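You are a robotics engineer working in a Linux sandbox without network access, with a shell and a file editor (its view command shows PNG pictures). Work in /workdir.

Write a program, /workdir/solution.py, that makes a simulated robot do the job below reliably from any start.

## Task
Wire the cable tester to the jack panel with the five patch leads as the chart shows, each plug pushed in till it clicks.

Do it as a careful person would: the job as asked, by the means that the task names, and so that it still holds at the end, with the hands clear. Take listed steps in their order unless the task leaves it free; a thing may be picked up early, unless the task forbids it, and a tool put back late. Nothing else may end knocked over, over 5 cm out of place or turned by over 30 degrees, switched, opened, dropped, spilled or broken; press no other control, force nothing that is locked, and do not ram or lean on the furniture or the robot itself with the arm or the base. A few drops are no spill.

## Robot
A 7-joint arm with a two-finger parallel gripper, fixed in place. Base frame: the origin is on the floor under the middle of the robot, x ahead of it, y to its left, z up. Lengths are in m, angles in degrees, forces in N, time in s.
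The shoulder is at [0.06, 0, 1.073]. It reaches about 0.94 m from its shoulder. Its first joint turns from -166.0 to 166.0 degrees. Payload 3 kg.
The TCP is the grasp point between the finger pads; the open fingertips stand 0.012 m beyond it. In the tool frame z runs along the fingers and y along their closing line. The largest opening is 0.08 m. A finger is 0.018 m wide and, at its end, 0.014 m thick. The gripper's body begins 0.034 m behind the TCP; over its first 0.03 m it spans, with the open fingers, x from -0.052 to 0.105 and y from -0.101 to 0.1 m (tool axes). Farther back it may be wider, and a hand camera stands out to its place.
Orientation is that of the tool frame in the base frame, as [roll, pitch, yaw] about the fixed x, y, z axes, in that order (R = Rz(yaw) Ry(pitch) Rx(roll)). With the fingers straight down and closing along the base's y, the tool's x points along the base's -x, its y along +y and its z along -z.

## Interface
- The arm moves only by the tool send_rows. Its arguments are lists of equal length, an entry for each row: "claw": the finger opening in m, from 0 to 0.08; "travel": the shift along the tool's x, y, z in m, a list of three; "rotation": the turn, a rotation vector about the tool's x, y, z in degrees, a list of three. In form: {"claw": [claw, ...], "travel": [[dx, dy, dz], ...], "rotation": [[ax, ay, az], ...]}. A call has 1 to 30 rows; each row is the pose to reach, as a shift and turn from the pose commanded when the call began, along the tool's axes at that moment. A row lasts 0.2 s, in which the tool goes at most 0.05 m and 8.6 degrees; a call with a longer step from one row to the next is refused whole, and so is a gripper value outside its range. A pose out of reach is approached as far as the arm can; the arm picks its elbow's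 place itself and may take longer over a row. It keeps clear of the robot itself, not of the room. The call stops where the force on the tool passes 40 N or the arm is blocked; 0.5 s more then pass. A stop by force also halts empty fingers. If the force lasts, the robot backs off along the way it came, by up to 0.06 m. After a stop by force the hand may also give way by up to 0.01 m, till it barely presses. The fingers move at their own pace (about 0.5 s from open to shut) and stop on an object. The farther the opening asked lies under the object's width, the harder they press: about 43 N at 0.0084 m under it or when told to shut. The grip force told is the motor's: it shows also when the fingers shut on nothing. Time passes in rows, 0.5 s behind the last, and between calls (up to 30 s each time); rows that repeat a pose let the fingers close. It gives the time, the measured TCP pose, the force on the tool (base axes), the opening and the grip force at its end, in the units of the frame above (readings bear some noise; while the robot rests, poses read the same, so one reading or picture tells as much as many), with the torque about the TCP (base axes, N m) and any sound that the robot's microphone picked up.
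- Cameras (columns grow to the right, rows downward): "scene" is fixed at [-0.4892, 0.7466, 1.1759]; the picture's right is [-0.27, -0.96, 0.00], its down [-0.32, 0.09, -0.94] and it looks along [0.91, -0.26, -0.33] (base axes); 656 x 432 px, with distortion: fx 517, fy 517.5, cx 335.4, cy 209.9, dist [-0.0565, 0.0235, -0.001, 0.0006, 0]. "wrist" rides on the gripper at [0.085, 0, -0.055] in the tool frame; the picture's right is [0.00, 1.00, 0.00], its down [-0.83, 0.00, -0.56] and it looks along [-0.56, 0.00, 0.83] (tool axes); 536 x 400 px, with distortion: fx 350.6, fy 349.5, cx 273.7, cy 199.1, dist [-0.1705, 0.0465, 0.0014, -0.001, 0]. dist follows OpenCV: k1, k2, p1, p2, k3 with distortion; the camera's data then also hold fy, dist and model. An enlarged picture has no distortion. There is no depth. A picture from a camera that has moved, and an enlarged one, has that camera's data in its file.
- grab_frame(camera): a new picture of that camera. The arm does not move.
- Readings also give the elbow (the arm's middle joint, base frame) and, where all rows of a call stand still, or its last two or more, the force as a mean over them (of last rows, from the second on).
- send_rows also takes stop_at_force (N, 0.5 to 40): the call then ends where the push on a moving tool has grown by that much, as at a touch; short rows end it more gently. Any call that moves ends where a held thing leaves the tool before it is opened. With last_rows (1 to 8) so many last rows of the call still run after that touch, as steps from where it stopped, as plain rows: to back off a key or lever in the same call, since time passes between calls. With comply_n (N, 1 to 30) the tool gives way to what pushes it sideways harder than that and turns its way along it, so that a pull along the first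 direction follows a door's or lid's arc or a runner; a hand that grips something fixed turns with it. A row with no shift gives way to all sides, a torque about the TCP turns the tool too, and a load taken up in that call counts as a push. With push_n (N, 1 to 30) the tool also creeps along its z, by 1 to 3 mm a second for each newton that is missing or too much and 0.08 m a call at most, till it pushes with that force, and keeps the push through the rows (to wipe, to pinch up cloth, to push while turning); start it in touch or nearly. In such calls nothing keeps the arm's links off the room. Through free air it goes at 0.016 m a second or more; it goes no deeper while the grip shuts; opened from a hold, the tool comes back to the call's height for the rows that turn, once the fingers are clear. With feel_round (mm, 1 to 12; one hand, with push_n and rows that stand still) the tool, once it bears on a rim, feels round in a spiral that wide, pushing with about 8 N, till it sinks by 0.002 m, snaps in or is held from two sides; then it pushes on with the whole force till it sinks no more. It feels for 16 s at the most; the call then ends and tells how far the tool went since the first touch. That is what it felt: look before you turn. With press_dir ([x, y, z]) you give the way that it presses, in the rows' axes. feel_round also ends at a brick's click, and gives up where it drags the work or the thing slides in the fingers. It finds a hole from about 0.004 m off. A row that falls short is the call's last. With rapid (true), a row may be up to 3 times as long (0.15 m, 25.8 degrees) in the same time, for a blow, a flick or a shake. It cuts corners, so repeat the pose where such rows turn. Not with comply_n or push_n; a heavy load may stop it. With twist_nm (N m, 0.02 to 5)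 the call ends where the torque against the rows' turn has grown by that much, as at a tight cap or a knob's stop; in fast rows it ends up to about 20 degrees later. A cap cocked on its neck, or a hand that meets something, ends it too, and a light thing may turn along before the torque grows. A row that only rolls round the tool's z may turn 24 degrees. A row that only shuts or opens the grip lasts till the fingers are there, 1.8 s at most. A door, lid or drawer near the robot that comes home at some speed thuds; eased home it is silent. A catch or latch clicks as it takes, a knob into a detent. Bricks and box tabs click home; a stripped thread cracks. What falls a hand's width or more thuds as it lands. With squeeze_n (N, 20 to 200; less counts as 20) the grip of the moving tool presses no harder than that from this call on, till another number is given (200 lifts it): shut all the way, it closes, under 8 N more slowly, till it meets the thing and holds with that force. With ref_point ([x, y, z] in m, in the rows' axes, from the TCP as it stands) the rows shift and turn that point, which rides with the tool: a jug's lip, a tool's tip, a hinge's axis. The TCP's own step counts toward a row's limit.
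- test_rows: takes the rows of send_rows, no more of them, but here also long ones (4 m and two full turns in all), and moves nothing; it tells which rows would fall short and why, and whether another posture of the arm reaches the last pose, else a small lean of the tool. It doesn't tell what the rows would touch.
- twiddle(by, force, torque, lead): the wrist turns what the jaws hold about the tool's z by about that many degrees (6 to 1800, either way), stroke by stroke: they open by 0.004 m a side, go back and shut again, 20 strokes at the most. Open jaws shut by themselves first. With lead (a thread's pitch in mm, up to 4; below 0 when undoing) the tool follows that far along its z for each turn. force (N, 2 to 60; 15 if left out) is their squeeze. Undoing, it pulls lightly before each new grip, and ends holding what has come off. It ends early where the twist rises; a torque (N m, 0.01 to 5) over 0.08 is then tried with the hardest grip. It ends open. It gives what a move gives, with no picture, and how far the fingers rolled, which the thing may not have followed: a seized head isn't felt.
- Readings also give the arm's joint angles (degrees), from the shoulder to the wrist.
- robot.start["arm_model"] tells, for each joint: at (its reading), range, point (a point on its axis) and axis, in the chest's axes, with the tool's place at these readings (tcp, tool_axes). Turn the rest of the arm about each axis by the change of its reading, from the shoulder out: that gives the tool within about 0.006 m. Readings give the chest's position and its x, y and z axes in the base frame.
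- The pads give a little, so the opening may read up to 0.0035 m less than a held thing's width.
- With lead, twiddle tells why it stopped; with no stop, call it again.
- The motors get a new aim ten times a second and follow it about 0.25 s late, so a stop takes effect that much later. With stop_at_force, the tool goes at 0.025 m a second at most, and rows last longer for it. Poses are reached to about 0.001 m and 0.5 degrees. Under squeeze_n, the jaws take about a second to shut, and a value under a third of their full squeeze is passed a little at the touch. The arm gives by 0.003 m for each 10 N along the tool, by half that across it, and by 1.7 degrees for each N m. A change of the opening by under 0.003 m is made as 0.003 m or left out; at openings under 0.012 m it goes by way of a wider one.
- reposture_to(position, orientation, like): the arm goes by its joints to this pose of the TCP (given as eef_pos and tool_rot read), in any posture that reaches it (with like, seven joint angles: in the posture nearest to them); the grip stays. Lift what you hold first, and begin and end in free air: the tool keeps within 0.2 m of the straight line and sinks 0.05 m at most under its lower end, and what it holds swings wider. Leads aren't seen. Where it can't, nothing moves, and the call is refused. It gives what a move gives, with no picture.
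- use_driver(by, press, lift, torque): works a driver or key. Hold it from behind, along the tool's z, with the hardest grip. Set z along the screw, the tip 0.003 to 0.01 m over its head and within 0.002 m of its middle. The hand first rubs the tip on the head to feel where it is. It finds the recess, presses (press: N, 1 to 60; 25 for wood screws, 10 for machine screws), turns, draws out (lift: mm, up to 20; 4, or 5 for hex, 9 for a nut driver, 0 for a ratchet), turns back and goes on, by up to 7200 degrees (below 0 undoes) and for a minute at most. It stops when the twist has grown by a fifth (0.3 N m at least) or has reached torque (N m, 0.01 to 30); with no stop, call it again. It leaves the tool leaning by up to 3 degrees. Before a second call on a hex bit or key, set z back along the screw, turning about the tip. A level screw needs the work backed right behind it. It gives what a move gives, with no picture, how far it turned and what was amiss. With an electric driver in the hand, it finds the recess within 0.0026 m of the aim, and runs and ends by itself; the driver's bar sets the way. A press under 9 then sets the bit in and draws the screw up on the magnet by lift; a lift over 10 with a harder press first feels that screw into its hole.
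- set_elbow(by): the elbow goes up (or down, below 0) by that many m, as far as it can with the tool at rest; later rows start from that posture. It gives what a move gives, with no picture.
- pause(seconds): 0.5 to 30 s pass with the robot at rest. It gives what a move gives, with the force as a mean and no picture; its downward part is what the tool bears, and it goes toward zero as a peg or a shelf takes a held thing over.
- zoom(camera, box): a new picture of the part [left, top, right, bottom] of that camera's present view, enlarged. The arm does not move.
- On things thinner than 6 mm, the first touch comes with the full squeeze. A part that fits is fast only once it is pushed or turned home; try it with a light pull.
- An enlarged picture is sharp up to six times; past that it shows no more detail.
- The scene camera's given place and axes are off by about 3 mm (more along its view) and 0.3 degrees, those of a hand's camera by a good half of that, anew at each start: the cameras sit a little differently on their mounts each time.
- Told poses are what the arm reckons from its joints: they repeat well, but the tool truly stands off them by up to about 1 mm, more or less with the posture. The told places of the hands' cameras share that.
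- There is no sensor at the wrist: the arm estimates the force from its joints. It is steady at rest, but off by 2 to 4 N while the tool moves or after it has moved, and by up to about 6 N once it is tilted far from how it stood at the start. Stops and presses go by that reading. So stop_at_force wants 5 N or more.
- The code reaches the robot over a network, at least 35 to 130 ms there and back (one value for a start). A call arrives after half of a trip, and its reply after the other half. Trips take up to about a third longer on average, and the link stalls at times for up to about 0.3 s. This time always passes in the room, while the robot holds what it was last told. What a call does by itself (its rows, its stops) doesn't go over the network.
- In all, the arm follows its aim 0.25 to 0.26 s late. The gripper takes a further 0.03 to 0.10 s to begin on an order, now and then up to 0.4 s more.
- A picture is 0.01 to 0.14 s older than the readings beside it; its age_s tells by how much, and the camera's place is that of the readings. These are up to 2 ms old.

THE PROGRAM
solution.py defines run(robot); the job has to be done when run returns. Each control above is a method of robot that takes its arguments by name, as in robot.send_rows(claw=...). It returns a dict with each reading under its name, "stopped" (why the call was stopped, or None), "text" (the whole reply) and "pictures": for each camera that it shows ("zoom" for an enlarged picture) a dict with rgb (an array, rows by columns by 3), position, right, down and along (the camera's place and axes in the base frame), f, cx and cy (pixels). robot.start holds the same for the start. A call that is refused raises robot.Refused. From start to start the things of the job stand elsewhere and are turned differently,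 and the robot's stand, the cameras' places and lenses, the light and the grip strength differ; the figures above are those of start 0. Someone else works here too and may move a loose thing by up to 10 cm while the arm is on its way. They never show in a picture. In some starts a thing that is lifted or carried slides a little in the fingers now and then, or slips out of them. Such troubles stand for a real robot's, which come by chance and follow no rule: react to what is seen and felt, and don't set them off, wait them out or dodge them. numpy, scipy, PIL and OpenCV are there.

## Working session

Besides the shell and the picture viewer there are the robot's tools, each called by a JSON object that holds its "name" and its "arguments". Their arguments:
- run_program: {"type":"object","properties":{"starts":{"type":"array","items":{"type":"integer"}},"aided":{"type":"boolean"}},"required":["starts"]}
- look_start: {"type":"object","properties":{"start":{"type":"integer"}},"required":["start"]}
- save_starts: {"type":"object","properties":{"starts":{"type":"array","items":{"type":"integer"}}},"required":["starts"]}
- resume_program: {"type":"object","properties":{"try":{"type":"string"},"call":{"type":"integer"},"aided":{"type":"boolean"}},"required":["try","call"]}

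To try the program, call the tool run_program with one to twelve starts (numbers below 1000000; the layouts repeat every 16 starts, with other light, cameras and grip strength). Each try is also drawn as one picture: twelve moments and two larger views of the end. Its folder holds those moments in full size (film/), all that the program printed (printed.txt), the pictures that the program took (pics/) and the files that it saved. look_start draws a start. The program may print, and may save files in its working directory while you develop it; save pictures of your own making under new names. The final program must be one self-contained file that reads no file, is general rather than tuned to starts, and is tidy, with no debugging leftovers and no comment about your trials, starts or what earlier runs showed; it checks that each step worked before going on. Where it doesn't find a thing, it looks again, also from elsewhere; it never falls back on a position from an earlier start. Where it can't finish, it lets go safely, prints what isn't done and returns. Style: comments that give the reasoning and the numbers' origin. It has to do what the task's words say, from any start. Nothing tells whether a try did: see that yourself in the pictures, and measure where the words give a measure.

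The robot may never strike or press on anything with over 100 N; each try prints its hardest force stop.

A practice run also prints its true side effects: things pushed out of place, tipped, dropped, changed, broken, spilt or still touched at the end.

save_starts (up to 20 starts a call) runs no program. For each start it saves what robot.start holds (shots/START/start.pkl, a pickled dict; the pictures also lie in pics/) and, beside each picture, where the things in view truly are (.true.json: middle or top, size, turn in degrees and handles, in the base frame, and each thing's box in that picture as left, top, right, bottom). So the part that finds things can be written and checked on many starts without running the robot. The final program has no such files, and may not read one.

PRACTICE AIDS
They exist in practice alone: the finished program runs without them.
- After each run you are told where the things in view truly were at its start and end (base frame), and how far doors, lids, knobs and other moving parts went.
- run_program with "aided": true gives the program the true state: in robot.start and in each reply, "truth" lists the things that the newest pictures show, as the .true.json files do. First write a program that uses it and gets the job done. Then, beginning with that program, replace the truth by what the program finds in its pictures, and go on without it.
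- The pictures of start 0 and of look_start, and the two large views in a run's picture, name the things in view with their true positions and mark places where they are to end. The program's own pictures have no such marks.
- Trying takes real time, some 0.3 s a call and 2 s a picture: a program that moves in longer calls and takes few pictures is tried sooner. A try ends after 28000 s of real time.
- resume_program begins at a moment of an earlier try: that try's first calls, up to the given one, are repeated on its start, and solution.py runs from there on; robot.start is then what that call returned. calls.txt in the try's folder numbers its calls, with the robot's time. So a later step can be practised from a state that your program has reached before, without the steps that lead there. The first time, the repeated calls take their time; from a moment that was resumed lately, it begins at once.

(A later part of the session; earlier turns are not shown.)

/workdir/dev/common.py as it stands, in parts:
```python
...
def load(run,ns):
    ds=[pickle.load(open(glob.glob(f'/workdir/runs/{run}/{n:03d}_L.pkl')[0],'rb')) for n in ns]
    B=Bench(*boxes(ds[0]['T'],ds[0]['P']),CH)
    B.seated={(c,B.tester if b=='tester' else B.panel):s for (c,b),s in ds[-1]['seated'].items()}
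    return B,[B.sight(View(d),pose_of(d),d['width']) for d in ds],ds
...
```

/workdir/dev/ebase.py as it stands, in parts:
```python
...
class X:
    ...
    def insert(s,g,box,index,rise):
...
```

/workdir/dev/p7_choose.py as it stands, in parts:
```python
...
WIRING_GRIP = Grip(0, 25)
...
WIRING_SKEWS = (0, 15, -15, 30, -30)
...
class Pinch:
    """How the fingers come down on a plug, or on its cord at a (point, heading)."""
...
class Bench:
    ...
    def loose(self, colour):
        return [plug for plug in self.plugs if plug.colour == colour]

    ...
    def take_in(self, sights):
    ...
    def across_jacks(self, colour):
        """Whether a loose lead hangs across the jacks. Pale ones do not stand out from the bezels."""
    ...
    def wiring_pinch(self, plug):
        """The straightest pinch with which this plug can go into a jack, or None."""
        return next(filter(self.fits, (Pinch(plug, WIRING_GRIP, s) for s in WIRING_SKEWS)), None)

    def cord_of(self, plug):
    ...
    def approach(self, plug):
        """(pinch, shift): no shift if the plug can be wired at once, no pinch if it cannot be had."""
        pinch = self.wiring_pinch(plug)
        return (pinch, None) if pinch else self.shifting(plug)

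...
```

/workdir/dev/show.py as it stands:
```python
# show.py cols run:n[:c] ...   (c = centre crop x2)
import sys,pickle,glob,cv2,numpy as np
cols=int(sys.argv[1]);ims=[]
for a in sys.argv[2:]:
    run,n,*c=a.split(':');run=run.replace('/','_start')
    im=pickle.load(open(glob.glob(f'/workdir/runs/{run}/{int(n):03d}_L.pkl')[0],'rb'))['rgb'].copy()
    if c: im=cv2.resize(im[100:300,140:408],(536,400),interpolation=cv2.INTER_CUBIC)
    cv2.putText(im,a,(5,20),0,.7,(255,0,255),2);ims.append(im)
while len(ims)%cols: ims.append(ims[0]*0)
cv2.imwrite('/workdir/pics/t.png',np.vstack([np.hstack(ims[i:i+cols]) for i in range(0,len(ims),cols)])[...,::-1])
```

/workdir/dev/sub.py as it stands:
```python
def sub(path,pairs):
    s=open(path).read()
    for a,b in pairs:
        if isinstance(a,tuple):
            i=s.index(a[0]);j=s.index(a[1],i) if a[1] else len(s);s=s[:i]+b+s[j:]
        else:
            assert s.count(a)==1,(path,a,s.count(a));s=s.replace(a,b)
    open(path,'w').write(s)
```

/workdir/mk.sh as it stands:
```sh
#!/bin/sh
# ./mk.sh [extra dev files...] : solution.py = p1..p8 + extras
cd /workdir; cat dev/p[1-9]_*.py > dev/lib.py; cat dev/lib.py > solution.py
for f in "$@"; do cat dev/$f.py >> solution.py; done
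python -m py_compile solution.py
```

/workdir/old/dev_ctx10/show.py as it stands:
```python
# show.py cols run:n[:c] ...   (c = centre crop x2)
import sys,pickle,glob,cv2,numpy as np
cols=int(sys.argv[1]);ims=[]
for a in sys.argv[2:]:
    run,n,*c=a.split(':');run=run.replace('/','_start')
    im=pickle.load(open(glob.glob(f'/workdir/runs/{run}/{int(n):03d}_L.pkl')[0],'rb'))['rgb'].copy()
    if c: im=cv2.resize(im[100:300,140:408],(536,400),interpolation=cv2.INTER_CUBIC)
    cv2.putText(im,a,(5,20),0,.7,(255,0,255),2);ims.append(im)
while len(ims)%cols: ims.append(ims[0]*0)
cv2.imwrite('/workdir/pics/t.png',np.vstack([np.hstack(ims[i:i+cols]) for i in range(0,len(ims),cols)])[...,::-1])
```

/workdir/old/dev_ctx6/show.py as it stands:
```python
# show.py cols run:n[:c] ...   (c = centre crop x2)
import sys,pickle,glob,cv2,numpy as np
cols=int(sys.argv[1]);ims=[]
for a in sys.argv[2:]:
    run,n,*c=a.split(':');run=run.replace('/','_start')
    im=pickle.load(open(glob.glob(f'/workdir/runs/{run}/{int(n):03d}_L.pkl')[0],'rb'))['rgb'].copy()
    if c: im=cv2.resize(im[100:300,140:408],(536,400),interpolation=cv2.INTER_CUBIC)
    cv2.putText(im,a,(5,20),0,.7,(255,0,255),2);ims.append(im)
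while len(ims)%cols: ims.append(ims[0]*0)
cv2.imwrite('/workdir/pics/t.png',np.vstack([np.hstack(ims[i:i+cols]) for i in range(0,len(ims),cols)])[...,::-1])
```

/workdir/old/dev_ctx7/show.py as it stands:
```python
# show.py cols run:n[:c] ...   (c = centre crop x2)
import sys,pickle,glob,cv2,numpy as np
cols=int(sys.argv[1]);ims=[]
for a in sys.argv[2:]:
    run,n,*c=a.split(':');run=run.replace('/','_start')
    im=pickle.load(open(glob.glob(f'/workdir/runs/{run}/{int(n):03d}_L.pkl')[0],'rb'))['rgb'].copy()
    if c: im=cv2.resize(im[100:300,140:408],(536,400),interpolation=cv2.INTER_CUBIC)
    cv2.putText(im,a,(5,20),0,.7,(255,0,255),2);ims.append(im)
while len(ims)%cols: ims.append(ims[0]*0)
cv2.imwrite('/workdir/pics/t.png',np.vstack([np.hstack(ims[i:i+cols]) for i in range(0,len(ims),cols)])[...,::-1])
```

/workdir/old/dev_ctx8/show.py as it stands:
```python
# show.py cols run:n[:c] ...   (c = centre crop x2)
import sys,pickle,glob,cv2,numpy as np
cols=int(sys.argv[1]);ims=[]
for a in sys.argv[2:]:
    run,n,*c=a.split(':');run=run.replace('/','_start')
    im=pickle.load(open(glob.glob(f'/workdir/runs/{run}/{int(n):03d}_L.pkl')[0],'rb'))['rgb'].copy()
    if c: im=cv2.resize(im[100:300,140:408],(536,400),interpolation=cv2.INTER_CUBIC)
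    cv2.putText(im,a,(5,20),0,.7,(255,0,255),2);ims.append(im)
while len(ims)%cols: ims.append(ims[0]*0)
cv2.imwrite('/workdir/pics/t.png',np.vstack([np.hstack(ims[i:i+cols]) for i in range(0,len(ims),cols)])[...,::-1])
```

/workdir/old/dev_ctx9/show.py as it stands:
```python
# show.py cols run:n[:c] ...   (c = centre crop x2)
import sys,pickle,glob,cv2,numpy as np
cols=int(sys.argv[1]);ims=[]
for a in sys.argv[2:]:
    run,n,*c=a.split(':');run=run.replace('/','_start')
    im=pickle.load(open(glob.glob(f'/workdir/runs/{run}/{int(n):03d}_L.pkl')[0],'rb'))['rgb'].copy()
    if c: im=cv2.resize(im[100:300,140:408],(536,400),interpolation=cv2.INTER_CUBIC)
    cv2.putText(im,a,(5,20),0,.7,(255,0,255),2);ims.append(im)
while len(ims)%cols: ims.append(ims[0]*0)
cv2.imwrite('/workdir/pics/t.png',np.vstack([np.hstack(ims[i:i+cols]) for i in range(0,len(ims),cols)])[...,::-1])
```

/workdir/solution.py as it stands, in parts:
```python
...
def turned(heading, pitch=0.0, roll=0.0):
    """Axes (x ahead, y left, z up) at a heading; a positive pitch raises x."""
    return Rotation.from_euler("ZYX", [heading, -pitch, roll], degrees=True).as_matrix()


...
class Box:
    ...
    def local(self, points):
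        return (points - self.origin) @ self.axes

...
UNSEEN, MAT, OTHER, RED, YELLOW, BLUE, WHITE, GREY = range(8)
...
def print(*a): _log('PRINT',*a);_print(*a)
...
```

```bash
cd /workdir; for s in 348 396 364 412; do echo "== $s"; grep -v "  w 0\| short \|REFUSED\|STOPPED" runs/074_start$s/log.txt | sed -e 's/ b\[[^ ]*//g; s/ g\[[^ ]*//g' | cut -c1-150 | head -24; done
```

```text
== 348
[26s #9 c21] survey 3 seated  | r[-148,195]h167 r[-137,250]h167 y[-68,36]h178 y[-63,91]h-178 w[-111,-173]h-109 w[-58,-192]h-109
[42s #10 c24]  close white sc 0.91 moved [-2.  1.]
[42s #10 c24]  take white 0 25 skew 30  twist -53
[52s #10 c31]  lay K 1.0 0.14 [  0. 300.] 195
[79s #10 c40]  set down [7, 302, -27]
[104s #13 c53] survey 3 seated  | r[-148,195]h167 r[-137,250]h167 y[-63,91]h-178 y[-67,36]h178 w[118,195]h-120 w[-5,297]h-165
[118s #14 c56]  close yellow sc 0.92 moved [ 0.6 -1.6]
[118s #14 c56]  take yellow 180 0 skew 0  twist -5
[130s #14 c65]  set down [-144, 40, -25]
[148s #17 c77] survey 3 seated  | r[-137,250]h167 r[-148,195]h169 y[-145,39]h174 y[-63,90]h-176 w[118,194]h-120 w[-5,297]h-163
[166s #18 c81]  close yellow sc 0.89 moved [ 1.6 -0.4]
[166s #18 c81]  take yellow 0 25 skew 0  twist 174
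[176s #18 c87] PRINT Trying again, as the fingers missed the yellow plug.
[194s #21 c97] survey 3 seated  | r[-149,195]h169 r[-138,250]h167 y[-70,85]h-174 y[-65,61]h154 w[118,194]h-120 w[-5,297]h-163
[210s #22 c101]  close yellow sc 0.89 moved [-0.2 -2.1]
[210s #22 c101]  take yellow 180 -25 skew 0 cord twist -1
[222s #22 c108]  set down [-107, 87, -27]
[238s #25 c120] survey 3 seated  | r[-148,195]h167 r[-138,250]h167 y[-129,99]h165 y[-72,69]h180 w[118,195]h-120 w[-5,297]h-165
[257s #26 c124]  close yellow sc 0.92 moved [ 1.2 -2.4]
[257s #26 c124]  take yellow 0 25 skew 30  twist 181
[270s #26 c133]  take yellow 0 25 skew 30  twist 181 roll 20.0
[282s #26 c142]  take yellow 0 25 skew 30  twist 181
[290s #26 c147] PRINT Trying again, as the fingers missed the yellow plug.
[309s #29 c158] survey 3 seated  | r[-148,196]h167 r[-137,250]h169 y[-73,100]h171 y[-76,72]h-169 w[119,196]h-120 w[-5,297]h-163
== 396
[30s #9 c23] survey 3 seated  | r[-149,197]h167 r[-138,251]h167 y[-68,37]h178 y[-63,93]h176 w[-109,-175]h-109 w[-56,-192]h-109
[46s #10 c26]  close white sc 0.9 moved [-1.  -0.3]
[46s #10 c26]  take white 0 25 skew 30  twist -53
[59s #10 c34]  lay K 1.0 0.14 [  0. 300.] 195
[86s #10 c43]  set down [7, 302, -27]
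[112s #13 c56] survey 3 seated  | r[-137,251]h167 r[-149,196]h167 y[-68,37]h178 y[-63,93]h176 w[123,191]h-122 w[3,302]h-165
[128s #14 c59]  close yellow sc 0.9 moved [-1.1 -0. ]
[128s #14 c59]  take yellow 180 0 skew 0  twist -5
[138s #14 c66]  set down [-143, 40, -26]
[155s #17 c78] survey 3 seated  | r[-148,196]h167 r[-138,251]h167 y[-64,92]h176 y[-144,39]h174 w[123,191]h-122 w[3,302]h-165
[175s #18 c82]  close yellow sc 0.87 moved [ 4.8 -0. ]
[175s #18 c82]  take yellow 0 25 skew 0  twist 174
[184s #18 c88] PRINT Trying again, as the fingers missed the yellow plug.
[202s #21 c98] survey 3 seated  | r[-138,251]h167 r[-149,196]h169 y[-70,87]h-174 y[-65,51]h157 w[123,191]h-122 w[3,302]h-165
[216s #22 c101]  close yellow sc 0.93 moved [-0.7  0.3]
[216s #22 c101]  take yellow 180 0 skew 0  twist -26
[228s #22 c108]  set down [-136, 78, -26]
[245s #25 c120] survey 3 seated  | r[-137,251]h167 r[-148,197]h167 y[-73,88]h174 y[-139,78]h156 w[123,191]h-122 w[4,302]h-165
[263s #26 c124]  close yellow sc 0.87 moved [3.3 0.3]
[263s #26 c124]  take yellow 0 25 skew 0  twist 151
[272s #26 c131] PRINT Trying again, as the fingers did not get down beside the yellow plug.
[290s #29 c141] survey 3 seated  | r[-137,251]h167 r[-149,197]h167 y[-132,92]h174 y[-76,100]h169 w[123,191]h-122 w[3,302]h-165
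[305s #30 c144]  close blue sc 0.94 moved [-0.1 -1.1]
[305s #30 c144]  take blue 0 25 skew 15  twist -110
== 364
[27s #9 c23] survey 3 seated  | r[-151,197]h168 r[-140,252]h168 y[-69,38]h179 y[-63,94]h175 w[-108,-174]h-108 w[-55,-192]h-108
[44s #10 c26]  close white sc 0.91 moved [-0.3 -0.7]
[44s #10 c26]  take white 0 25 skew 30  twist -53
[56s #10 c34]  lay K 1.0 0.14 [  0. 300.] 195
[83s #10 c43]  set down [7, 302, -27]
[107s #13 c56] survey 3 seated  | r[-150,197]h168 r[-139,252]h168 y[-69,39]h179 y[-65,93]h-177 w[110,192]h-123 w[0,299]h-164
[124s #14 c60]  close yellow sc 0.89 moved [-1.6  0.5]
[124s #14 c60]  take yellow 180 0 skew 0  twist -7
[135s #14 c68]  set down [-134, 42, -26]
[148s #17 c78] survey 3 seated  | r[-150,197]h168 r[-140,253]h168 y[-65,93]h-177 y[-133,41]h174 w[110,191]h-123 w[0,299]h-164
[166s #18 c82]  close yellow sc 0.89 moved [ 4.3 -0.5]
[166s #18 c82]  take yellow 0 25 skew 30  twist 199
[176s #18 c88]  lay tester -1.0 0.28
[207s #18 c96]   push 30 4 False [19.7  0.5 -4.4] [31,30,31,148,48,-26,-38] it sank and bears again, or is held from two sides; 
[216s #18 c101]   push 30 6 True [24.5  0.8 -1.8] [33,28,29,146,52,-23,-41] 
[233s #21 c111] survey 3 seated yT  | r[-150,197]h168 r[-139,252]h168 y[-81,-179]h-93 w[110,191]h-123 w[1,299]h-164
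[245s #22 c114]  close yellow sc 0.88 moved [0. 0.]
[245s #22 c114]  take yellow 180 0 skew -60  twist 50
[256s #22 c121] PRINT Trying again, as the fingers missed the yellow plug.
[268s #25 c130] survey 3 seated yT  | r[-150,197]h168 r[-140,252]h168 y[-88,-205]h-140 w[110,191]h-123 w[0,298]h-166
[284s #26 c134]  close yellow sc 0.85 moved [ 1.  -2.2]
[284s #26 c134]  take yellow 180 0 skew -15  twist 55
[295s #26 c143]  set down [-138, -183, -26]
[309s #29 c153] survey 3 seated yT  | r[-150,197]h168 r[-140,253]h168 y[-136,-188]h-156 w[110,192]h-123 w[1,299]h-164
== 412
[29s #9 c23] survey 3 seated  | r[-139,252]h167 r[-150,197]h167 y[-66,94]h176 y[-69,39]h178 w[-110,-173]h-109 w[-57,-191]h-109
[45s #10 c26]  close white sc 0.91 moved [0.3 0.7]
[45s #10 c26]  take white 0 25 skew 30  twist -53
[58s #10 c34]  lay K 1.0 0.14 [  0. 300.] 195
[85s #10 c43]  set down [7, 302, -27]
[109s #13 c56] survey 3 seated  | r[-140,251]h167 r[-151,196]h169 y[-69,38]h178 y[-66,93]h-178 w[116,193]h-122 w[-1,300]h-165
[125s #14 c59]  close yellow sc 0.92 moved [-1.1  1. ]
[125s #14 c59]  take yellow 180 0 skew 0  twist -5
[136s #14 c67] PRINT Trying again, as the yellow plug slipped out of the fingers.
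[150s #17 c77] survey 3 seated  | r[-139,251]h167 r[-150,196]h169 y[-137,45]h174 y[-66,92]h-176 w[116,193]h-122 w[-2,300]h-165
[170s #18 c81]  close yellow sc 0.93 moved [2.5 1.9]
[170s #18 c81]  take yellow 0 25 skew 30  twist 205
[179s #18 c87]  lay tester -1.0 0.28
[209s #18 c95]   push 30 4 False [18.6 -0.1 -2.8] [46,25,14,150,35,-19,-23] it sank and bears again, or is held from two sides; 
[224s #18 c99]   push 30 6 True [23.9  0.1 -1.1] [45,25,15,150,36,-19,-23] 
[240s #21 c109] survey 3 seated yT  | r[-140,252]h167 r[-150,197]h167 y[-147,-48]h-54 w[116,193]h-122 w[-2,300]h-165
[253s #22 c112]  close yellow sc 0.91 moved [ 0.9 -0.6]
[253s #22 c112]  take yellow 0 25 skew 0  twist -48
[258s #22 c116] PRINT Trying again, as the yellow plug is out of reach.
[273s #25 c125] survey 3 seated yT  | r[-139,251]h167 r[-151,196]h169 y[-147,-49]h-54 w[115,192]h-124 w[-3,300]h-165
[286s #26 c128]  close yellow sc 0.94 moved [0.7 0.1]
[286s #26 c128]  take yellow 0 25 skew 30  twist -15
[320s #26 c142]   push 30 4 False [19.4  0.3 -5.6] [135,-48,-130,133,-99,15,44] it sank and bears again, or is held from two sides; 
[339s #26 c147]   push 30 6 False [18.5 -1.6 -4. ] [134,-47,-126,134,-79,24,25] it sank and bears again, or is held from two sides; 
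```

```bash
cd /workdir && for s in 348 396; do echo "== $s"; grep -v "  w 0\| short \|REFUSED\|STOPPED\|close" runs/074_start$s/log.txt | sed -e 's/ b\[[^ ]*//g; s/ g\[[^ ]*//g; s/ r\[[^ ]*//g' | cut -c1-130 | sed -n 17,42p; done; python dev/show.py 3 074/348:12 074/348:16 074/348:18 074/348:20 074/348:24 074/348:28 074/396:16 074/396:18 074/396:28
```

```text
== 348
[282s #26 c142]  take yellow 0 25 skew 30  twist 181
[290s #26 c147] PRINT Trying again, as the fingers missed the yellow plug.
[309s #29 c158] survey 3 seated  | y[-73,100]h171 y[-76,72]h-169 w[119,196]h-120 w[-5,297]h-163
[324s #30 c161]  take blue 0 25 skew 15  twist -110
[334s #30 c168]  lay tester -1.0 0.28
[369s #30 c178]   push 30 4 False [20.7 -0.7  4.4] [45,24,2,132,132,-1,-131] it sank and bears again, or is held from two sides; 
[379s #30 c183]   push 30 6 True [24.   0.1  4.2] [47,24,0,132,130,0,-129] 
[394s #33 c193] survey 3 seated bT  | y[-73,100]h171 y[-76,71]h-169 w[118,195]h-120 w[-5,296]h-163
[406s #34 c196]  take blue 0 25 skew 0  twist -19
[430s #34 c208]   push 30 4 True [24.3  0.2  1.8] [-48,49,46,124,-65,14,1] 
[446s #37 c218] survey 3 seated bT bP  | y[-72,99]h171 y[-76,71]h-167 w[118,195]h-120 w[-6,297]h-163
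[464s #38 c223]  take grey 0 25 skew 30  twist -108
[475s #38 c230]  lay tester -1.0 0.31
[508s #38 c240]   push 30 4 True [24.7  1.4  1.6] [31,26,12,130,124,-5,-129] 
[524s #41 c250] survey 3 seated bT bP gT  | y[-73,99]h171 y[-77,74]h-165 w[118,195]h-120 w[-6,297]h-163
[536s #42 c253]  take grey 0 25 skew 0  twist -20
[572s #42 c264]   push 30 4 False [16.   1.   3.3] [-16,31,21,139,-49,-8,7] 
[579s #42 c267]   push 30 6 True [21.4  0.3  3.4] [-20,31,26,138,-48,-2,4] 
[594s #45 c277] survey 3 seated bT bP gT gP  | y[-72,99]h171 y[-78,74]h-165 w[118,196]h-122 w[-5,297]h-163
[610s #46 c281]  take white 0 25 skew 0  twist 167
[620s #46 c288]  lay panel 1.0 0.28
[654s #46 c297]   push 30 4 False [14.4 -0.1  2.3] [11,26,21,131,115,-3,-132] it sank and bears again, or is held from two sides; 
[668s #46 c302]   push 30 6 False [15.5  0.9  1.5] [14,26,19,131,114,-2,-130] it sank and bears again, or is held from two sides; 
[674s #46 c305]   push 30 6 True [21.9  0.3 -1.2] [22,25,8,131,125,5,-140] 
[687s #49 c314] survey 3 seated bT bP gT gP wP  | y[-73,99]h171 y[-76,71]h-167 w[-139,67]h60
[699s #50 c317]  take white 0 25 skew 0  twist 53
== 396
[290s #29 c141] survey 3 seated  | y[-132,92]h174 y[-76,100]h169 w[123,191]h-122 w[3,302]h-165
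[305s #30 c144]  take blue 0 25 skew 15  twist -110
[315s #30 c151]  lay tester -1.0 0.28
[348s #30 c161]   push 30 4 True [25.6  0.2  1.3] [45,25,2,131,131,-2,-130] 
[367s #33 c171] survey 3 seated bT  | y[-133,91]h174 y[-75,100]h169 w[123,190]h-122 w[3,302]h-165
[379s #34 c174]  take blue 0 25 skew 0  twist -19
[403s #34 c186]   push 30 4 True [25.4  0.5  1.4] [-48,49,47,123,-64,15,0] 
[419s #37 c196] survey 3 seated bT bP  | y[-133,92]h174 y[-75,100]h169 w[123,191]h-122 w[3,302]h-165
[436s #38 c199]  take grey 0 25 skew -15  twist 204
[447s #38 c207]  lay panel 1.0 0.25
[486s #38 c217]   push 30 4 True [23.5  1.4 -0.4] [-3,29,27,132,82,-3,-107] 
[499s #41 c226] survey 3 seated bT bP gP  | y[-133,92]h174 y[-75,100]h171 w[124,192]h-122 w[3,302]h-167
[512s #42 c229]  take grey 0 25 skew 0  twist 60
[536s #42 c241]   push 30 4 True [25.   1.1  1.3] [86,30,-40,138,108,17,-98] 
[550s #45 c250] survey 3 seated bT bP gP gT  | y[-132,92]h174 y[-75,100]h169 w[123,191]h-122 w[3,302]h-165
[569s #46 c254]  take red 0 25 skew 0  twist 136
[578s #46 c260]  lay tester 1.0 0.28
[612s #46 c270]   push 30 4 True [25.4  1.2  1.7] [7,27,28,137,-115,8,100] 
[664s #53 c289] survey 7 seated bT bP gP gT rT  | w[123,191]h-122 w[3,302]h-165
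[664s #53 c289]  UNPLUG red tester
[693s #53 c295] HEARD ['heard: pop']
[695s #53 c295]  lay panel 1 0.31
[722s #53 c304]   push 30 4 True [25.   0.3  1.7] [-3,30,17,129,56,6,-89] 
[770s #60 c323] survey 7 seated bT bP gP gT rP  | w[123,191]h-122 w[2,303]h-165
[790s #61 c326]  take red 0 25 skew -15  twist 53
[814s #61 c340]   push 30 4 True [21.6 -0.2  0.4] [86,27,-26,136,123,5,-103] 
```

View /workdir/pics/t.png

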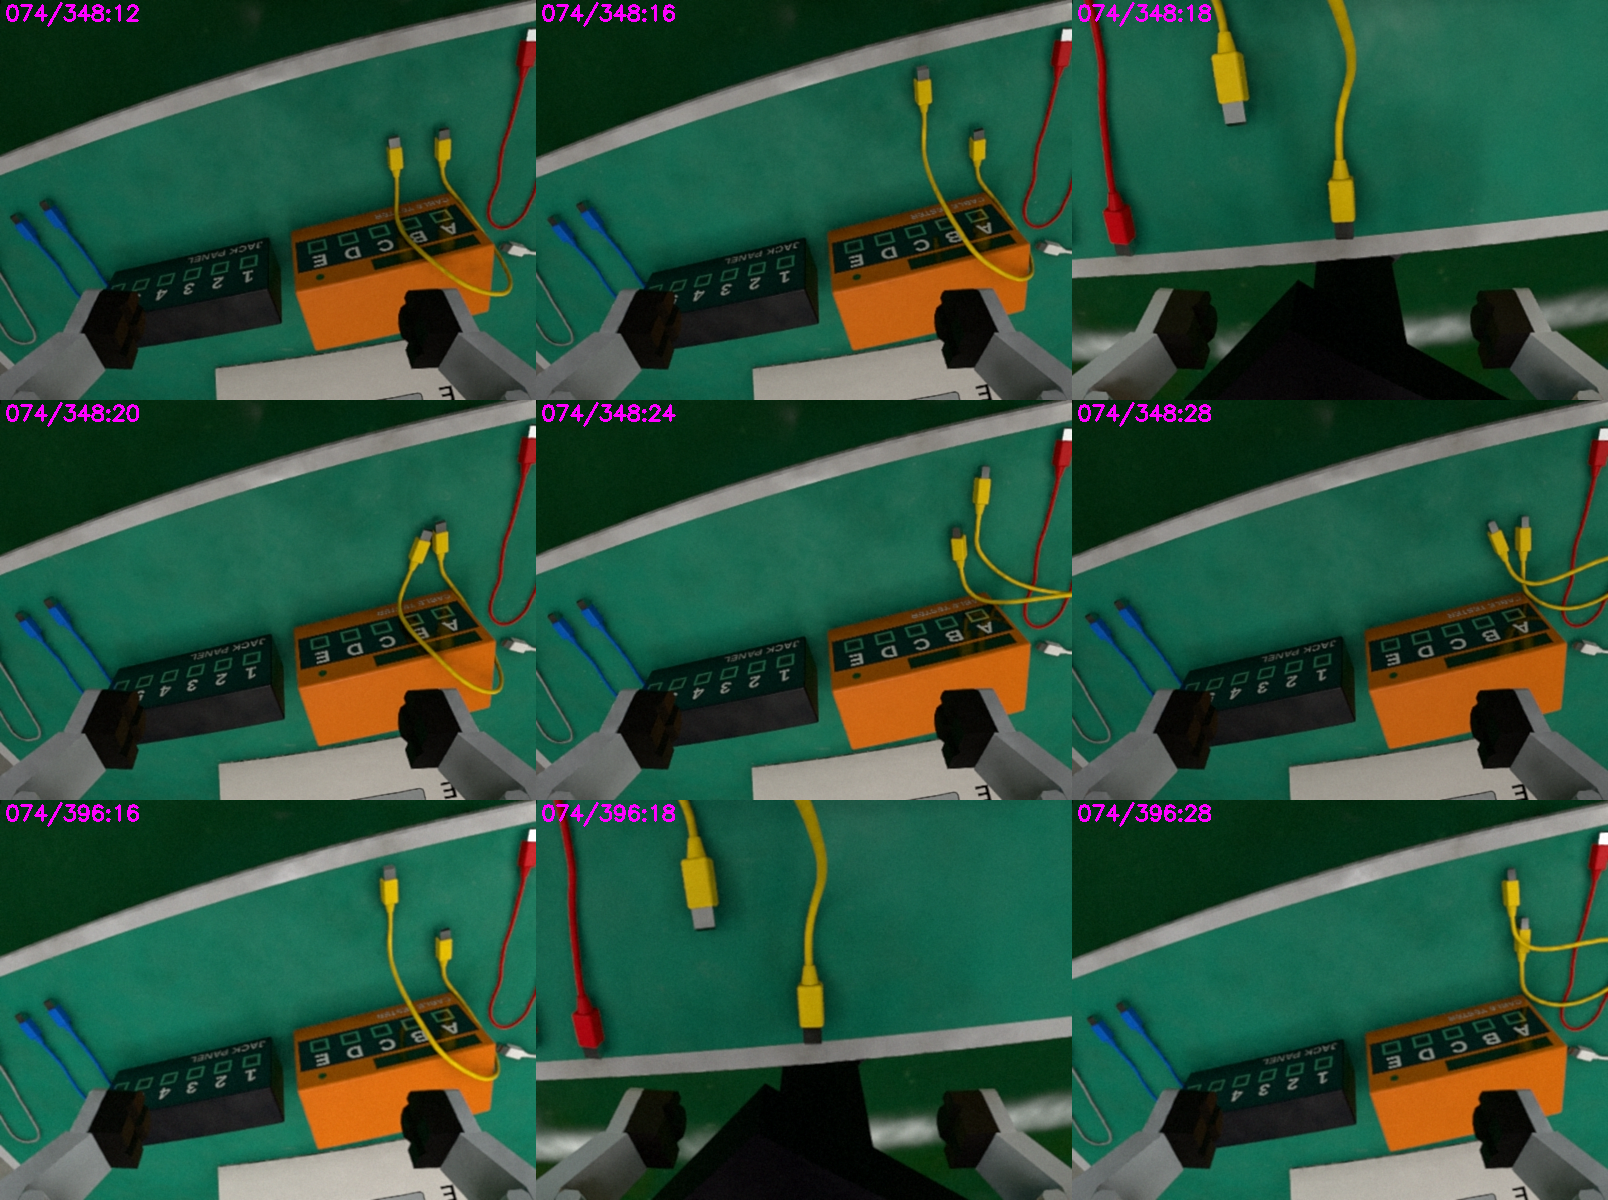

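```bash
cd /workdir && for d in runs/0*_start*; do n=${d##*start}; if [ $((n%16)) = 12 ] && [ -f $d/log.txt ] && [ "${d:5:3}" -ge 051 ]; then echo -n "${d:5}: "; grep -A2 -m1 "take yellow 0 25" $d/log.txt | cut -d']' -f2- | cut -c1-75 | tr '\n' '|'; grep -B3 -m1 "take yellow 0 25" $d/log.txt | grep survey | grep -o "y\[[^ ]*" | tr '\n' ' '; echo; fi; done 2>/dev/null; cat dev/p3_boxes.py | sed -n 1,104p
```

```text
055_start44: 
056_start108:   take yellow 0 25 skew -30  twist 137|   w 0.0137 F 41.8 dz -0.1 [40,21,4,148,25,34,-165]|  lay tester -1.0 0.34|y[-64,91]h-176 y[-134,41]h173 
056_start92:   take yellow 0 25 skew -30  twist 144|   w 0.0137 F 43.0 dz -0.3 [42,21,4,147,21,36,-167]|  lay tester -1.0 0.34|y[-134,47]h176 y[-64,92]h-178 
058_start92:   take yellow 0 25 skew 0  twist 197|   w 0.018 F 43.5 dz 0.2 [68,17,-16,157,-2,31,-191]|  take yellow 0 25 skew 0  twist 196 roll 20.0|y[-200,22]h-154 
059_start124:   take yellow 0 25 skew -15  twist 159|   w 0.0136 F 43.0 dz 0.1 [43,21,3,147,11,37,-172]|  lay tester -1.0 0.34|y[-62,93]h-178 y[-142,40]h176 
060_start92: 
061_start124: 
062_start124: 
067_start124: 
069_start124: 
070_start92: 
071_start140:   take yellow 0 25 skew -15  twist 159|   w 0.0137 F 35.9 dz 0.3 [44,21,3,147,11,36,-172]|  lay tester -1.0 0.34|y[-65,91]h-178 y[-144,41]h174 
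071_start156:   take yellow 0 25 skew -30  twist 143|   w 0.0137 F 31.6 dz 0.5 [41,21,5,147,20,36,-166]|  lay tester -1.0 0.34|y[-133,49]h176 y[-66,94]h174 
071_start172:   take yellow 0 25 skew -30  twist 143|   w 0.0139 F 37.5 dz 0.5 [42,21,4,147,21,36,-167]|  lay tester -1.0 0.34|y[-136,47]h176 y[-64,92]h-178 
071_start188:   take yellow 0 25 skew 0  twist 155|   w 0.0139 F 40.6 dz 0.1 [46,21,4,147,13,36,-170]|  lay tester -1.0 0.34|y[-67,92]h176 y[-148,66]h156 
071_start204:   take yellow 0 25 skew -15  twist 156|   w 0.0136 F 41.9 dz 0.3 [48,21,-1,147,16,36,-173]|  lay tester -1.0 0.34|y[-67,91]h-178 y[-143,49]h176 
071_start220:   take yellow 0 25 skew 0  twist 174| STOPPED send_rows ['stop_at_force'] stopped in row 5: the force on the too| PRINT Trying again, as the fingers did not get down beside the yellow plug|y[-65,94]h176 y[-144,42]h176 
073_start236:   take yellow 0 25 skew -30  twist 143|   w 0.0136 F 40.0 dz -0.2 [40,21,6,147,19,35,-165]|  lay tester -1.0 0.34|y[-132,48]h176 y[-66,92]h174 
073_start252:   take yellow 0 25 skew -15 cord twist -18|   w 0.0024 F 37.0 dz 0.3 [4,36,42,139,-124,26,118]|  set down [-83, 193, -28]|y[-135,48]h178 y[-65,92]h-178 
073_start268:   take yellow 0 25 skew -30  twist 144|   w 0.0137 F 38.1 dz -0.3 [41,21,5,147,20,35,-166]|  lay tester -1.0 0.34|y[-67,92]h174 y[-135,48]h178 
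073_start284:   take yellow 0 25 skew -15  twist 160|   w 0.0137 F 32.8 dz -0.1 [44,21,3,146,11,37,-172]|  lay tester -1.0 0.34|y[-68,93]h-180 y[-142,48]h178 
073_start300:   take yellow 0 25 skew -15  twist 159|   w 0.0139 F 35.6 dz -0.3 [42,21,4,147,10,37,-172]|  lay tester -1.0 0.34|y[-65,93]h176 y[-142,41]h176 
073_start316:   take yellow 0 25 skew -15  twist 158|   w 0.0137 F 37.1 dz -0.1 [57,21,-8,146,19,38,-177]|  lay tester -1.0 0.34|y[-69,89]h-178 y[-140,48]h176 
074_start332:   take yellow 0 25 skew 0  twist 174| PRINT Trying again, as the fingers missed the yellow plug.| survey 3 seated  | r[-137,251]h167 r[-148,196]h167 y[-66,55]h158 y[-72,88]|y[-64,91]h-178 y[-144,40]h174 
074_start348:   take yellow 0 25 skew 0  twist 174| PRINT Trying again, as the fingers missed the yellow plug.| survey 3 seated  | r[-149,195]h169 r[-138,250]h167 y[-70,85]h-174 y[-65,61|y[-145,39]h174 y[-63,90]h-176 
074_start364:   take yellow 0 25 skew 30  twist 199|   w 0.0137 F 40.7 dz 0.1 [70,22,-16,146,0,37,-195]|  lay tester -1.0 0.28|y[-65,93]h-177 y[-133,41]h174 
074_start380:   take yellow 0 25 skew 0  twist 174| PRINT Trying again, as the fingers missed the yellow plug.| survey 3 seated  | r[-148,198]h167 r[-137,253]h169 y[-71,86]h-161 y[-118,1|y[-62,92]h-176 y[-145,40]h174 
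074_start396:   take yellow 0 25 skew 0  twist 174| PRINT Trying again, as the fingers missed the yellow plug.| survey 3 seated  | r[-138,251]h167 r[-149,196]h169 y[-70,87]h-174 y[-65,51|y[-64,92]h176 y[-144,39]h174 
074_start412:   take yellow 0 25 skew 30  twist 205|   w 0.0138 F 40.7 dz 0.3 [46,21,5,146,-19,38,-186]|  lay tester -1.0 0.28|y[-137,45]h174 y[-66,92]h-176 


# ---------------------------------------------------- tester and jack panel

BENCH_Z = 0.74       # the bench's height, measured by a touch with the fingertips
JACK_HEIGHT = 0.044  # of the jacks' middles over the bench
JACK_PITCH = 0.036


class Box:
    """The tester or the panel. Its origin is amid the row of jacks, on the
    front of their bezels; x goes into the box and y to the left. The sizes
    were measured in rectified pictures."""

    def __init__(self, name, jacks, half_width, depth, top):
        self.name, self.half_width, self.depth, self.top = name, half_width, depth, top
        self.offsets = (np.arange(jacks)[::-1] - (jacks - 1) / 2) * JACK_PITCH
        self.origin, self.heading = None, None
        edges = []
        for y in self.offsets:
            # A bezel is a bright ring, 21.1 x 19.7 mm outside and 15.9 x 14.6 inside.
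            for a, b, bright in ((0.01055, 0.00985, -1), (0.00793, 0.00728, 1)):
                for k in (-1, 1):
                    edges += [((0, y + k * a, -0.8 * b), (0, y + k * a, 0.8 * b), (0, k * bright, 0)),
                              ((0, y - 0.8 * a, k * b), (0, y + 0.8 * a, k * b), (0, 0, k * bright))]
        self.bezels = Outline(edges, 0.003)

    @property
    def axes(self):
        return turned(self.heading)

    def point(self, x=0.0, y=0.0, z=0.0):
        return self.origin + self.axes @ (x, y, z)

    def local(self, points):
        return (points - self.origin) @ self.axes

    def jack(self, index):
        return self.point(y=self.offsets[index])

    def blocks(self):
        """The case and the strip by which it is screwed down, as (origin, axes, low, high)."""
        w, d = self.half_width + 0.002, self.depth
        return [(self.origin, self.axes, np.array(low), np.array(high)) for low, high in (
            ((0.0, -w, -JACK_HEIGHT), (d, w, self.top)),
            ((d / 2 - 0.016, -w - 0.018, -JACK_HEIGHT), (d / 2 + 0.016, w + 0.018, -0.04)))]

    def search(self, view, offsets, turns, width):
        """Go to the best of these shifts (own axes) and turns; gives its score."""
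        origins = self.origin + offsets @ self.axes.T
        scores = np.array([edge_scores(view, self.bezels, origins, turned(self.heading + t), width)
                           for t in turns])
        t, k = np.unravel_index(scores.argmax(), scores.shape)
        self.origin, self.heading = origins[k], self.heading + turns[t]
        return scores.max()

    def fit(self, view):
        """Settle on the bezels in a picture; gives the share met of each jack's edges."""
        self.search(view, grid(span(0.004, 0.001), span(0.003, 0.001), span(0.003, 0.001)),
                    span(2, 1), 1.0)
        found, met = fit_outline(view, self.bezels, lambda q: (q[:3], turned(q[3])),
                                 np.r_[self.origin, self.heading], [0.003] * 3 + [2.0], (2, 1.5, 1.5))
        self.origin, self.heading = found[:3], found[3]
        return met.reshape(len(self.offsets), -1).mean(1)


def orange_in(view):
    hue, saturation, value = cv2.split(cv2.cvtColor(view.colour / 255, cv2.COLOR_RGB2HSV))
    return (hue > 10) & (hue < 37) & (saturation > 0.6) & (value > 0.2)


def tester_glimpse(view):
    """The middle of the largest orange thing on the bench within reach, or None."""
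    mask = cv2.morphologyEx(orange_in(view).astype(np.uint8), cv2.MORPH_OPEN, np.ones((5, 5)))
    _, _, stats, middles = cv2.connectedComponentsWithStats(mask)
    for k in 1 + np.argsort(-stats[1:, cv2.CC_STAT_AREA]):
        if stats[k, cv2.CC_STAT_AREA] > 300 and view.ray(middles[k])[2] < 0:
            place = view.at_height(middles[k], BENCH_Z + 0.07)
            if np.hypot(*(place - SHOULDER)[:2]) < 0.95:
                return place
    return None


def place_tester(tester, view, rough):
    """A first pose for the tester, from its orange top and front."""
    w, d, top = tester.half_width, tester.depth, tester.top
    orange = np.vstack([grid([0.008, d - 0.008], span(w - 0.008, 0.023), [top]),
                        grid([0.0], span(w - 0.008, 0.023), [-0.035])])
    other = np.vstack([grid([d + 0.008], span(w, 0.025), [top]),
                       grid([0.03, 0.06, 0.09], [-w - 0.012, w + 0.012], [top]),
                       grid([0.0], span(w - 0.01, 0.0225), [-0.008, 0.026, -JACK_HEIGHT - 0.01])])
    layer = cv2.GaussianBlur(orange_in(view).astype(np.float32), (0, 0), 2.5)
    facing = heading_of(rough - SHOULDER)
    best = -np.inf
    for heading in facing + span(75, 3):
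        axes = turned(heading)
        origins = (rough * (1, 1, 0) + grid(span(0.06, 0.005), span(0.06, 0.005), [0.0])
                   + (BENCH_Z + JACK_HEIGHT) * UP - axes[:, 0] * d / 2)
        shown = lambda points: view.sample(
            layer, view.project(origins[:, None] + points @ axes.T)).mean(1)
        scores = shown(orange) - shown(other)
        if scores.max() > best:
            best, tester.origin, tester.heading = scores.max(), origins[scores.argmax()], heading
    return best
```

```bash
cd /workdir && cat dev/p4_plan.py; cat dev/common.py
```

```text
# ------------------------------------------------------ plugs and the hand

# A plug's own axes start amid its body; x runs toward the nose. Sizes were
# measured in close pictures.
BODY = np.array([0.013, 0.007, 0.0065])  # half length, half width, half height
NOSE_END, BOOT_END = 0.0265, -0.0245
# The pads meet a plug round this spot, which lies 8 mm beyond the TCP. They then
# leave 6.5 mm of the body's front free, and end 2 mm over the bench.
PADS_AT, PADS_BEYOND = np.array([-0.0036, 0.0, 0.0033]), 0.008
# Held by its 14 mm sides a plug reads 13.2 to 14 mm, by its 13 mm faces a
# millimetre less, and by two edges up to 19 mm.
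HELD_FLAT, HELD_AT_ALL, HELD_CORD = (0.0131, 0.015), (0.011, 0.0195), (0.001, 0.007)


class Plug:
    def __init__(self, colour, middle, heading, score=1.0):
        self.colour, self.middle = colour, np.array(middle, float)
        self.heading, self.score = float(heading), score
        self.shine = 0.0  # its brightness against the mat

    @property
    def axes(self):
        return turned(self.heading)

    def shifted(self, by):
        return Plug(self.colour, self.middle + by, self.heading)


class Grip:
    """A way to hold a plug by its sides. The hand leans toward the cord, with
    its camera over the cord (facing 0) or over the nose (facing 180)."""

    def __init__(self, facing, lean, higher=0.0):
        self.facing, self.lean = facing, lean
        self.place = PADS_AT + higher * UP - PADS_BEYOND * tool_axes(0, lean)[:, 2]

    def pose(self, middle, heading, pitch=0.0, roll=0.0):
        way = -1 if self.facing else 1
        return Pose(middle + turned(heading, pitch, roll) @ self.place, heading + self.facing,
                    way * (self.lean + pitch), way * roll)


def block(low, high, step=0.012):
    """Points that fill a block."""
    return grid(*[np.linspace(a, b, int(np.ceil((b - a) / step)) + 1) for a, b in zip(low, high)])


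# The hand above its fingers, in tool axes: body, the block at its back, camera
# with stalk, and the wrist's flange.
HAND = np.vstack([block((-0.022, -0.103, -0.05), (0.022, 0.103, -0.034)),
                  block((-0.031, -0.103, -0.11), (0.031, 0.103, -0.055), 0.02),
                  block((-0.052, -0.018, -0.082), (-0.028, 0.018, -0.0445)),
                  block((0.03, -0.012, -0.1), (0.073, 0.012, -0.075)),
                  grid([0.073], span(0.024, 0.012), [-0.0625]),
                  grid([0.095], span(0.024, 0.012), [-0.0485]),
                  grid([0.108], span(0.024, 0.012), [-0.0685]),
                  block((-0.06, -0.06, -0.22), (0.06, 0.06, -0.115), 0.03)])


def finger_points(claw):
    one = np.vstack([block((-0.009, claw / 2, -0.005), (0.009, claw / 2 + 0.0145, 0.0125), 0.006),
                     block((-0.011, claw / 2, -0.034), (0.011, claw / 2 + 0.026, -0.016))])
    return np.vstack([one, one * (1, -1, 1)])


def gap_to(points, origin, axes, low, high):
    """The least distance from the points to a block with its own axes."""
    local = (points - origin) @ axes
    return np.linalg.norm(np.maximum(np.maximum(low - local, local - high), 0), axis=1).min()


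def room_for(pose, claw, blocks):
    """How near the hand would come to the blocks; the bench counts for all but the fingers."""
    hand = pose.position + HAND @ pose.axes.T
    fingers = pose.position + finger_points(claw) @ pose.axes.T
    return min([hand[:, 2].min() - BENCH_Z]
               + [gap_to(np.vstack([hand, fingers]), *b) for b in blocks])
import sys,pickle,glob,time,os;sys.path.insert(0,'/workdir/dev')
from lib import *
np.set_printoptions(linewidth=200,suppress=True,precision=3)
RUNS=sorted(glob.glob('/workdir/runs/009*')+glob.glob('/workdir/runs/01[01]*'),key=lambda r:int(r.split('start')[1])%16)
CH={WHITE:(2,0),YELLOW:(0,1),RED:(1,4),BLUE:(3,5),GREY:(4,2)}
def pose_of(d):
    h,ro,dip=Rotation.from_matrix(d['axes']@np.diag([-1.,1,-1])).as_euler('ZXY',degrees=True);return Pose(d['tcp'],h,-dip,ro)
def boxes(t,p):
    T=Box('tester',5,.101,.1,.062);T.origin,T.heading=t;P=Box('panel',6,.113,.05,.049);P.origin,P.heading=p;return T,P
def first(L):
    r=RUNS[L];a,b=[pickle.load(open(r+f'/{n}.pkl','rb')) for n in ('L3','L4')]
    B=Bench(*boxes((a['origin'],a['heading']),(b['origin'],b['heading'])),CH)
    ds=[pickle.load(open(r+f'/{o}.pkl','rb')) for o in ('O0','O1','O2')]
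    B.sights=[B.sight(View(d),pose_of(d),0.08) for d in ds];return B
def load(run,ns):
    ds=[pickle.load(open(glob.glob(f'/workdir/runs/{run}/{n:03d}_L.pkl')[0],'rb')) for n in ns]
    B=Bench(*boxes(ds[0]['T'],ds[0]['P']),CH)
    B.seated={(c,B.tester if b=='tester' else B.panel):s for (c,b),s in ds[-1]['seated'].items()}
    return B,[B.sight(View(d),pose_of(d),d['width']) for d in ds],ds
PAL=np.array([(0,0,0),(20,90,60),(90,60,90),(255,0,0),(255,255,0),(0,80,255),(255,255,255),(140,140,140)],np.uint8)
```

```bash
cd /workdir && cat > /tmp/e3.py <<'EOF'
import sys; sys.path.insert(0,'dev')
from sub import sub
sub('dev/p7_choose.py',[
('''        return next(filter(self.fits, (Pinch(plug, WIRING_GRIP, s) for s in WIRING_SKEWS)), None)
''','''        # The camera comes down 10 cm behind the plug, 2 cm over the bench. A cord
        # that rises to lean on a box is in its way, unless the hand is well turned.
        skews = (-30, 30) if self.across_jacks(plug.colour) else WIRING_SKEWS
        return next(filter(self.fits, (Pinch(plug, WIRING_GRIP, s) for s in skews)), None)
'''),
])
EOF
python /tmp/e3.py && ./mk.sh dbg && cp solution.py old/sol_075.py
cat > /tmp/t1.py <<'EOF'
import sys;sys.path.insert(0,'/workdir/dev')
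from common import *
for run,ns in (('074_start348',(15,16,17)),('074_start364',(15,16,17)),('074_start396',(15,16,17)),('072_start128',(8,9,10)),('072_start129',(11,12,13)),('073_start252',(11,12,13))):
    B,S,ds=load(run,ns);B.take_in(S)
    print(run,B.across_jacks(YELLOW),[(np.round(B.tester.local(p.middle)[:2]*1000),(lambda a:(a[0] and a[0].skew,a[1] is not None))(B.approach(p))) for p in B.loose(YELLOW)])
EOF
python /tmp/t1.py
```

```text
074_start348 True [(array([-145.,   39.]), (-30, False)), (array([-63.,  90.]), (None, False))]
074_start364 True [(array([-65.,  93.]), (None, False)), (array([-133.,   41.]), (-30, False))]
074_start396 True [(array([-64.,  92.]), (np.int64(0), True)), (array([-144.,   39.]), (-30, False))]
072_start128 True [(array([-126.,   84.]), (-30, False)), (array([-135.,   28.]), (None, False))]
072_start129 False [(array([-147.,   52.]), (0, False)), (array([-64.,  97.]), (np.int64(0), True))]
073_start252 True [(array([-135.,   48.]), (None, False)), (array([-65.,  92.]), (None, False))]
```

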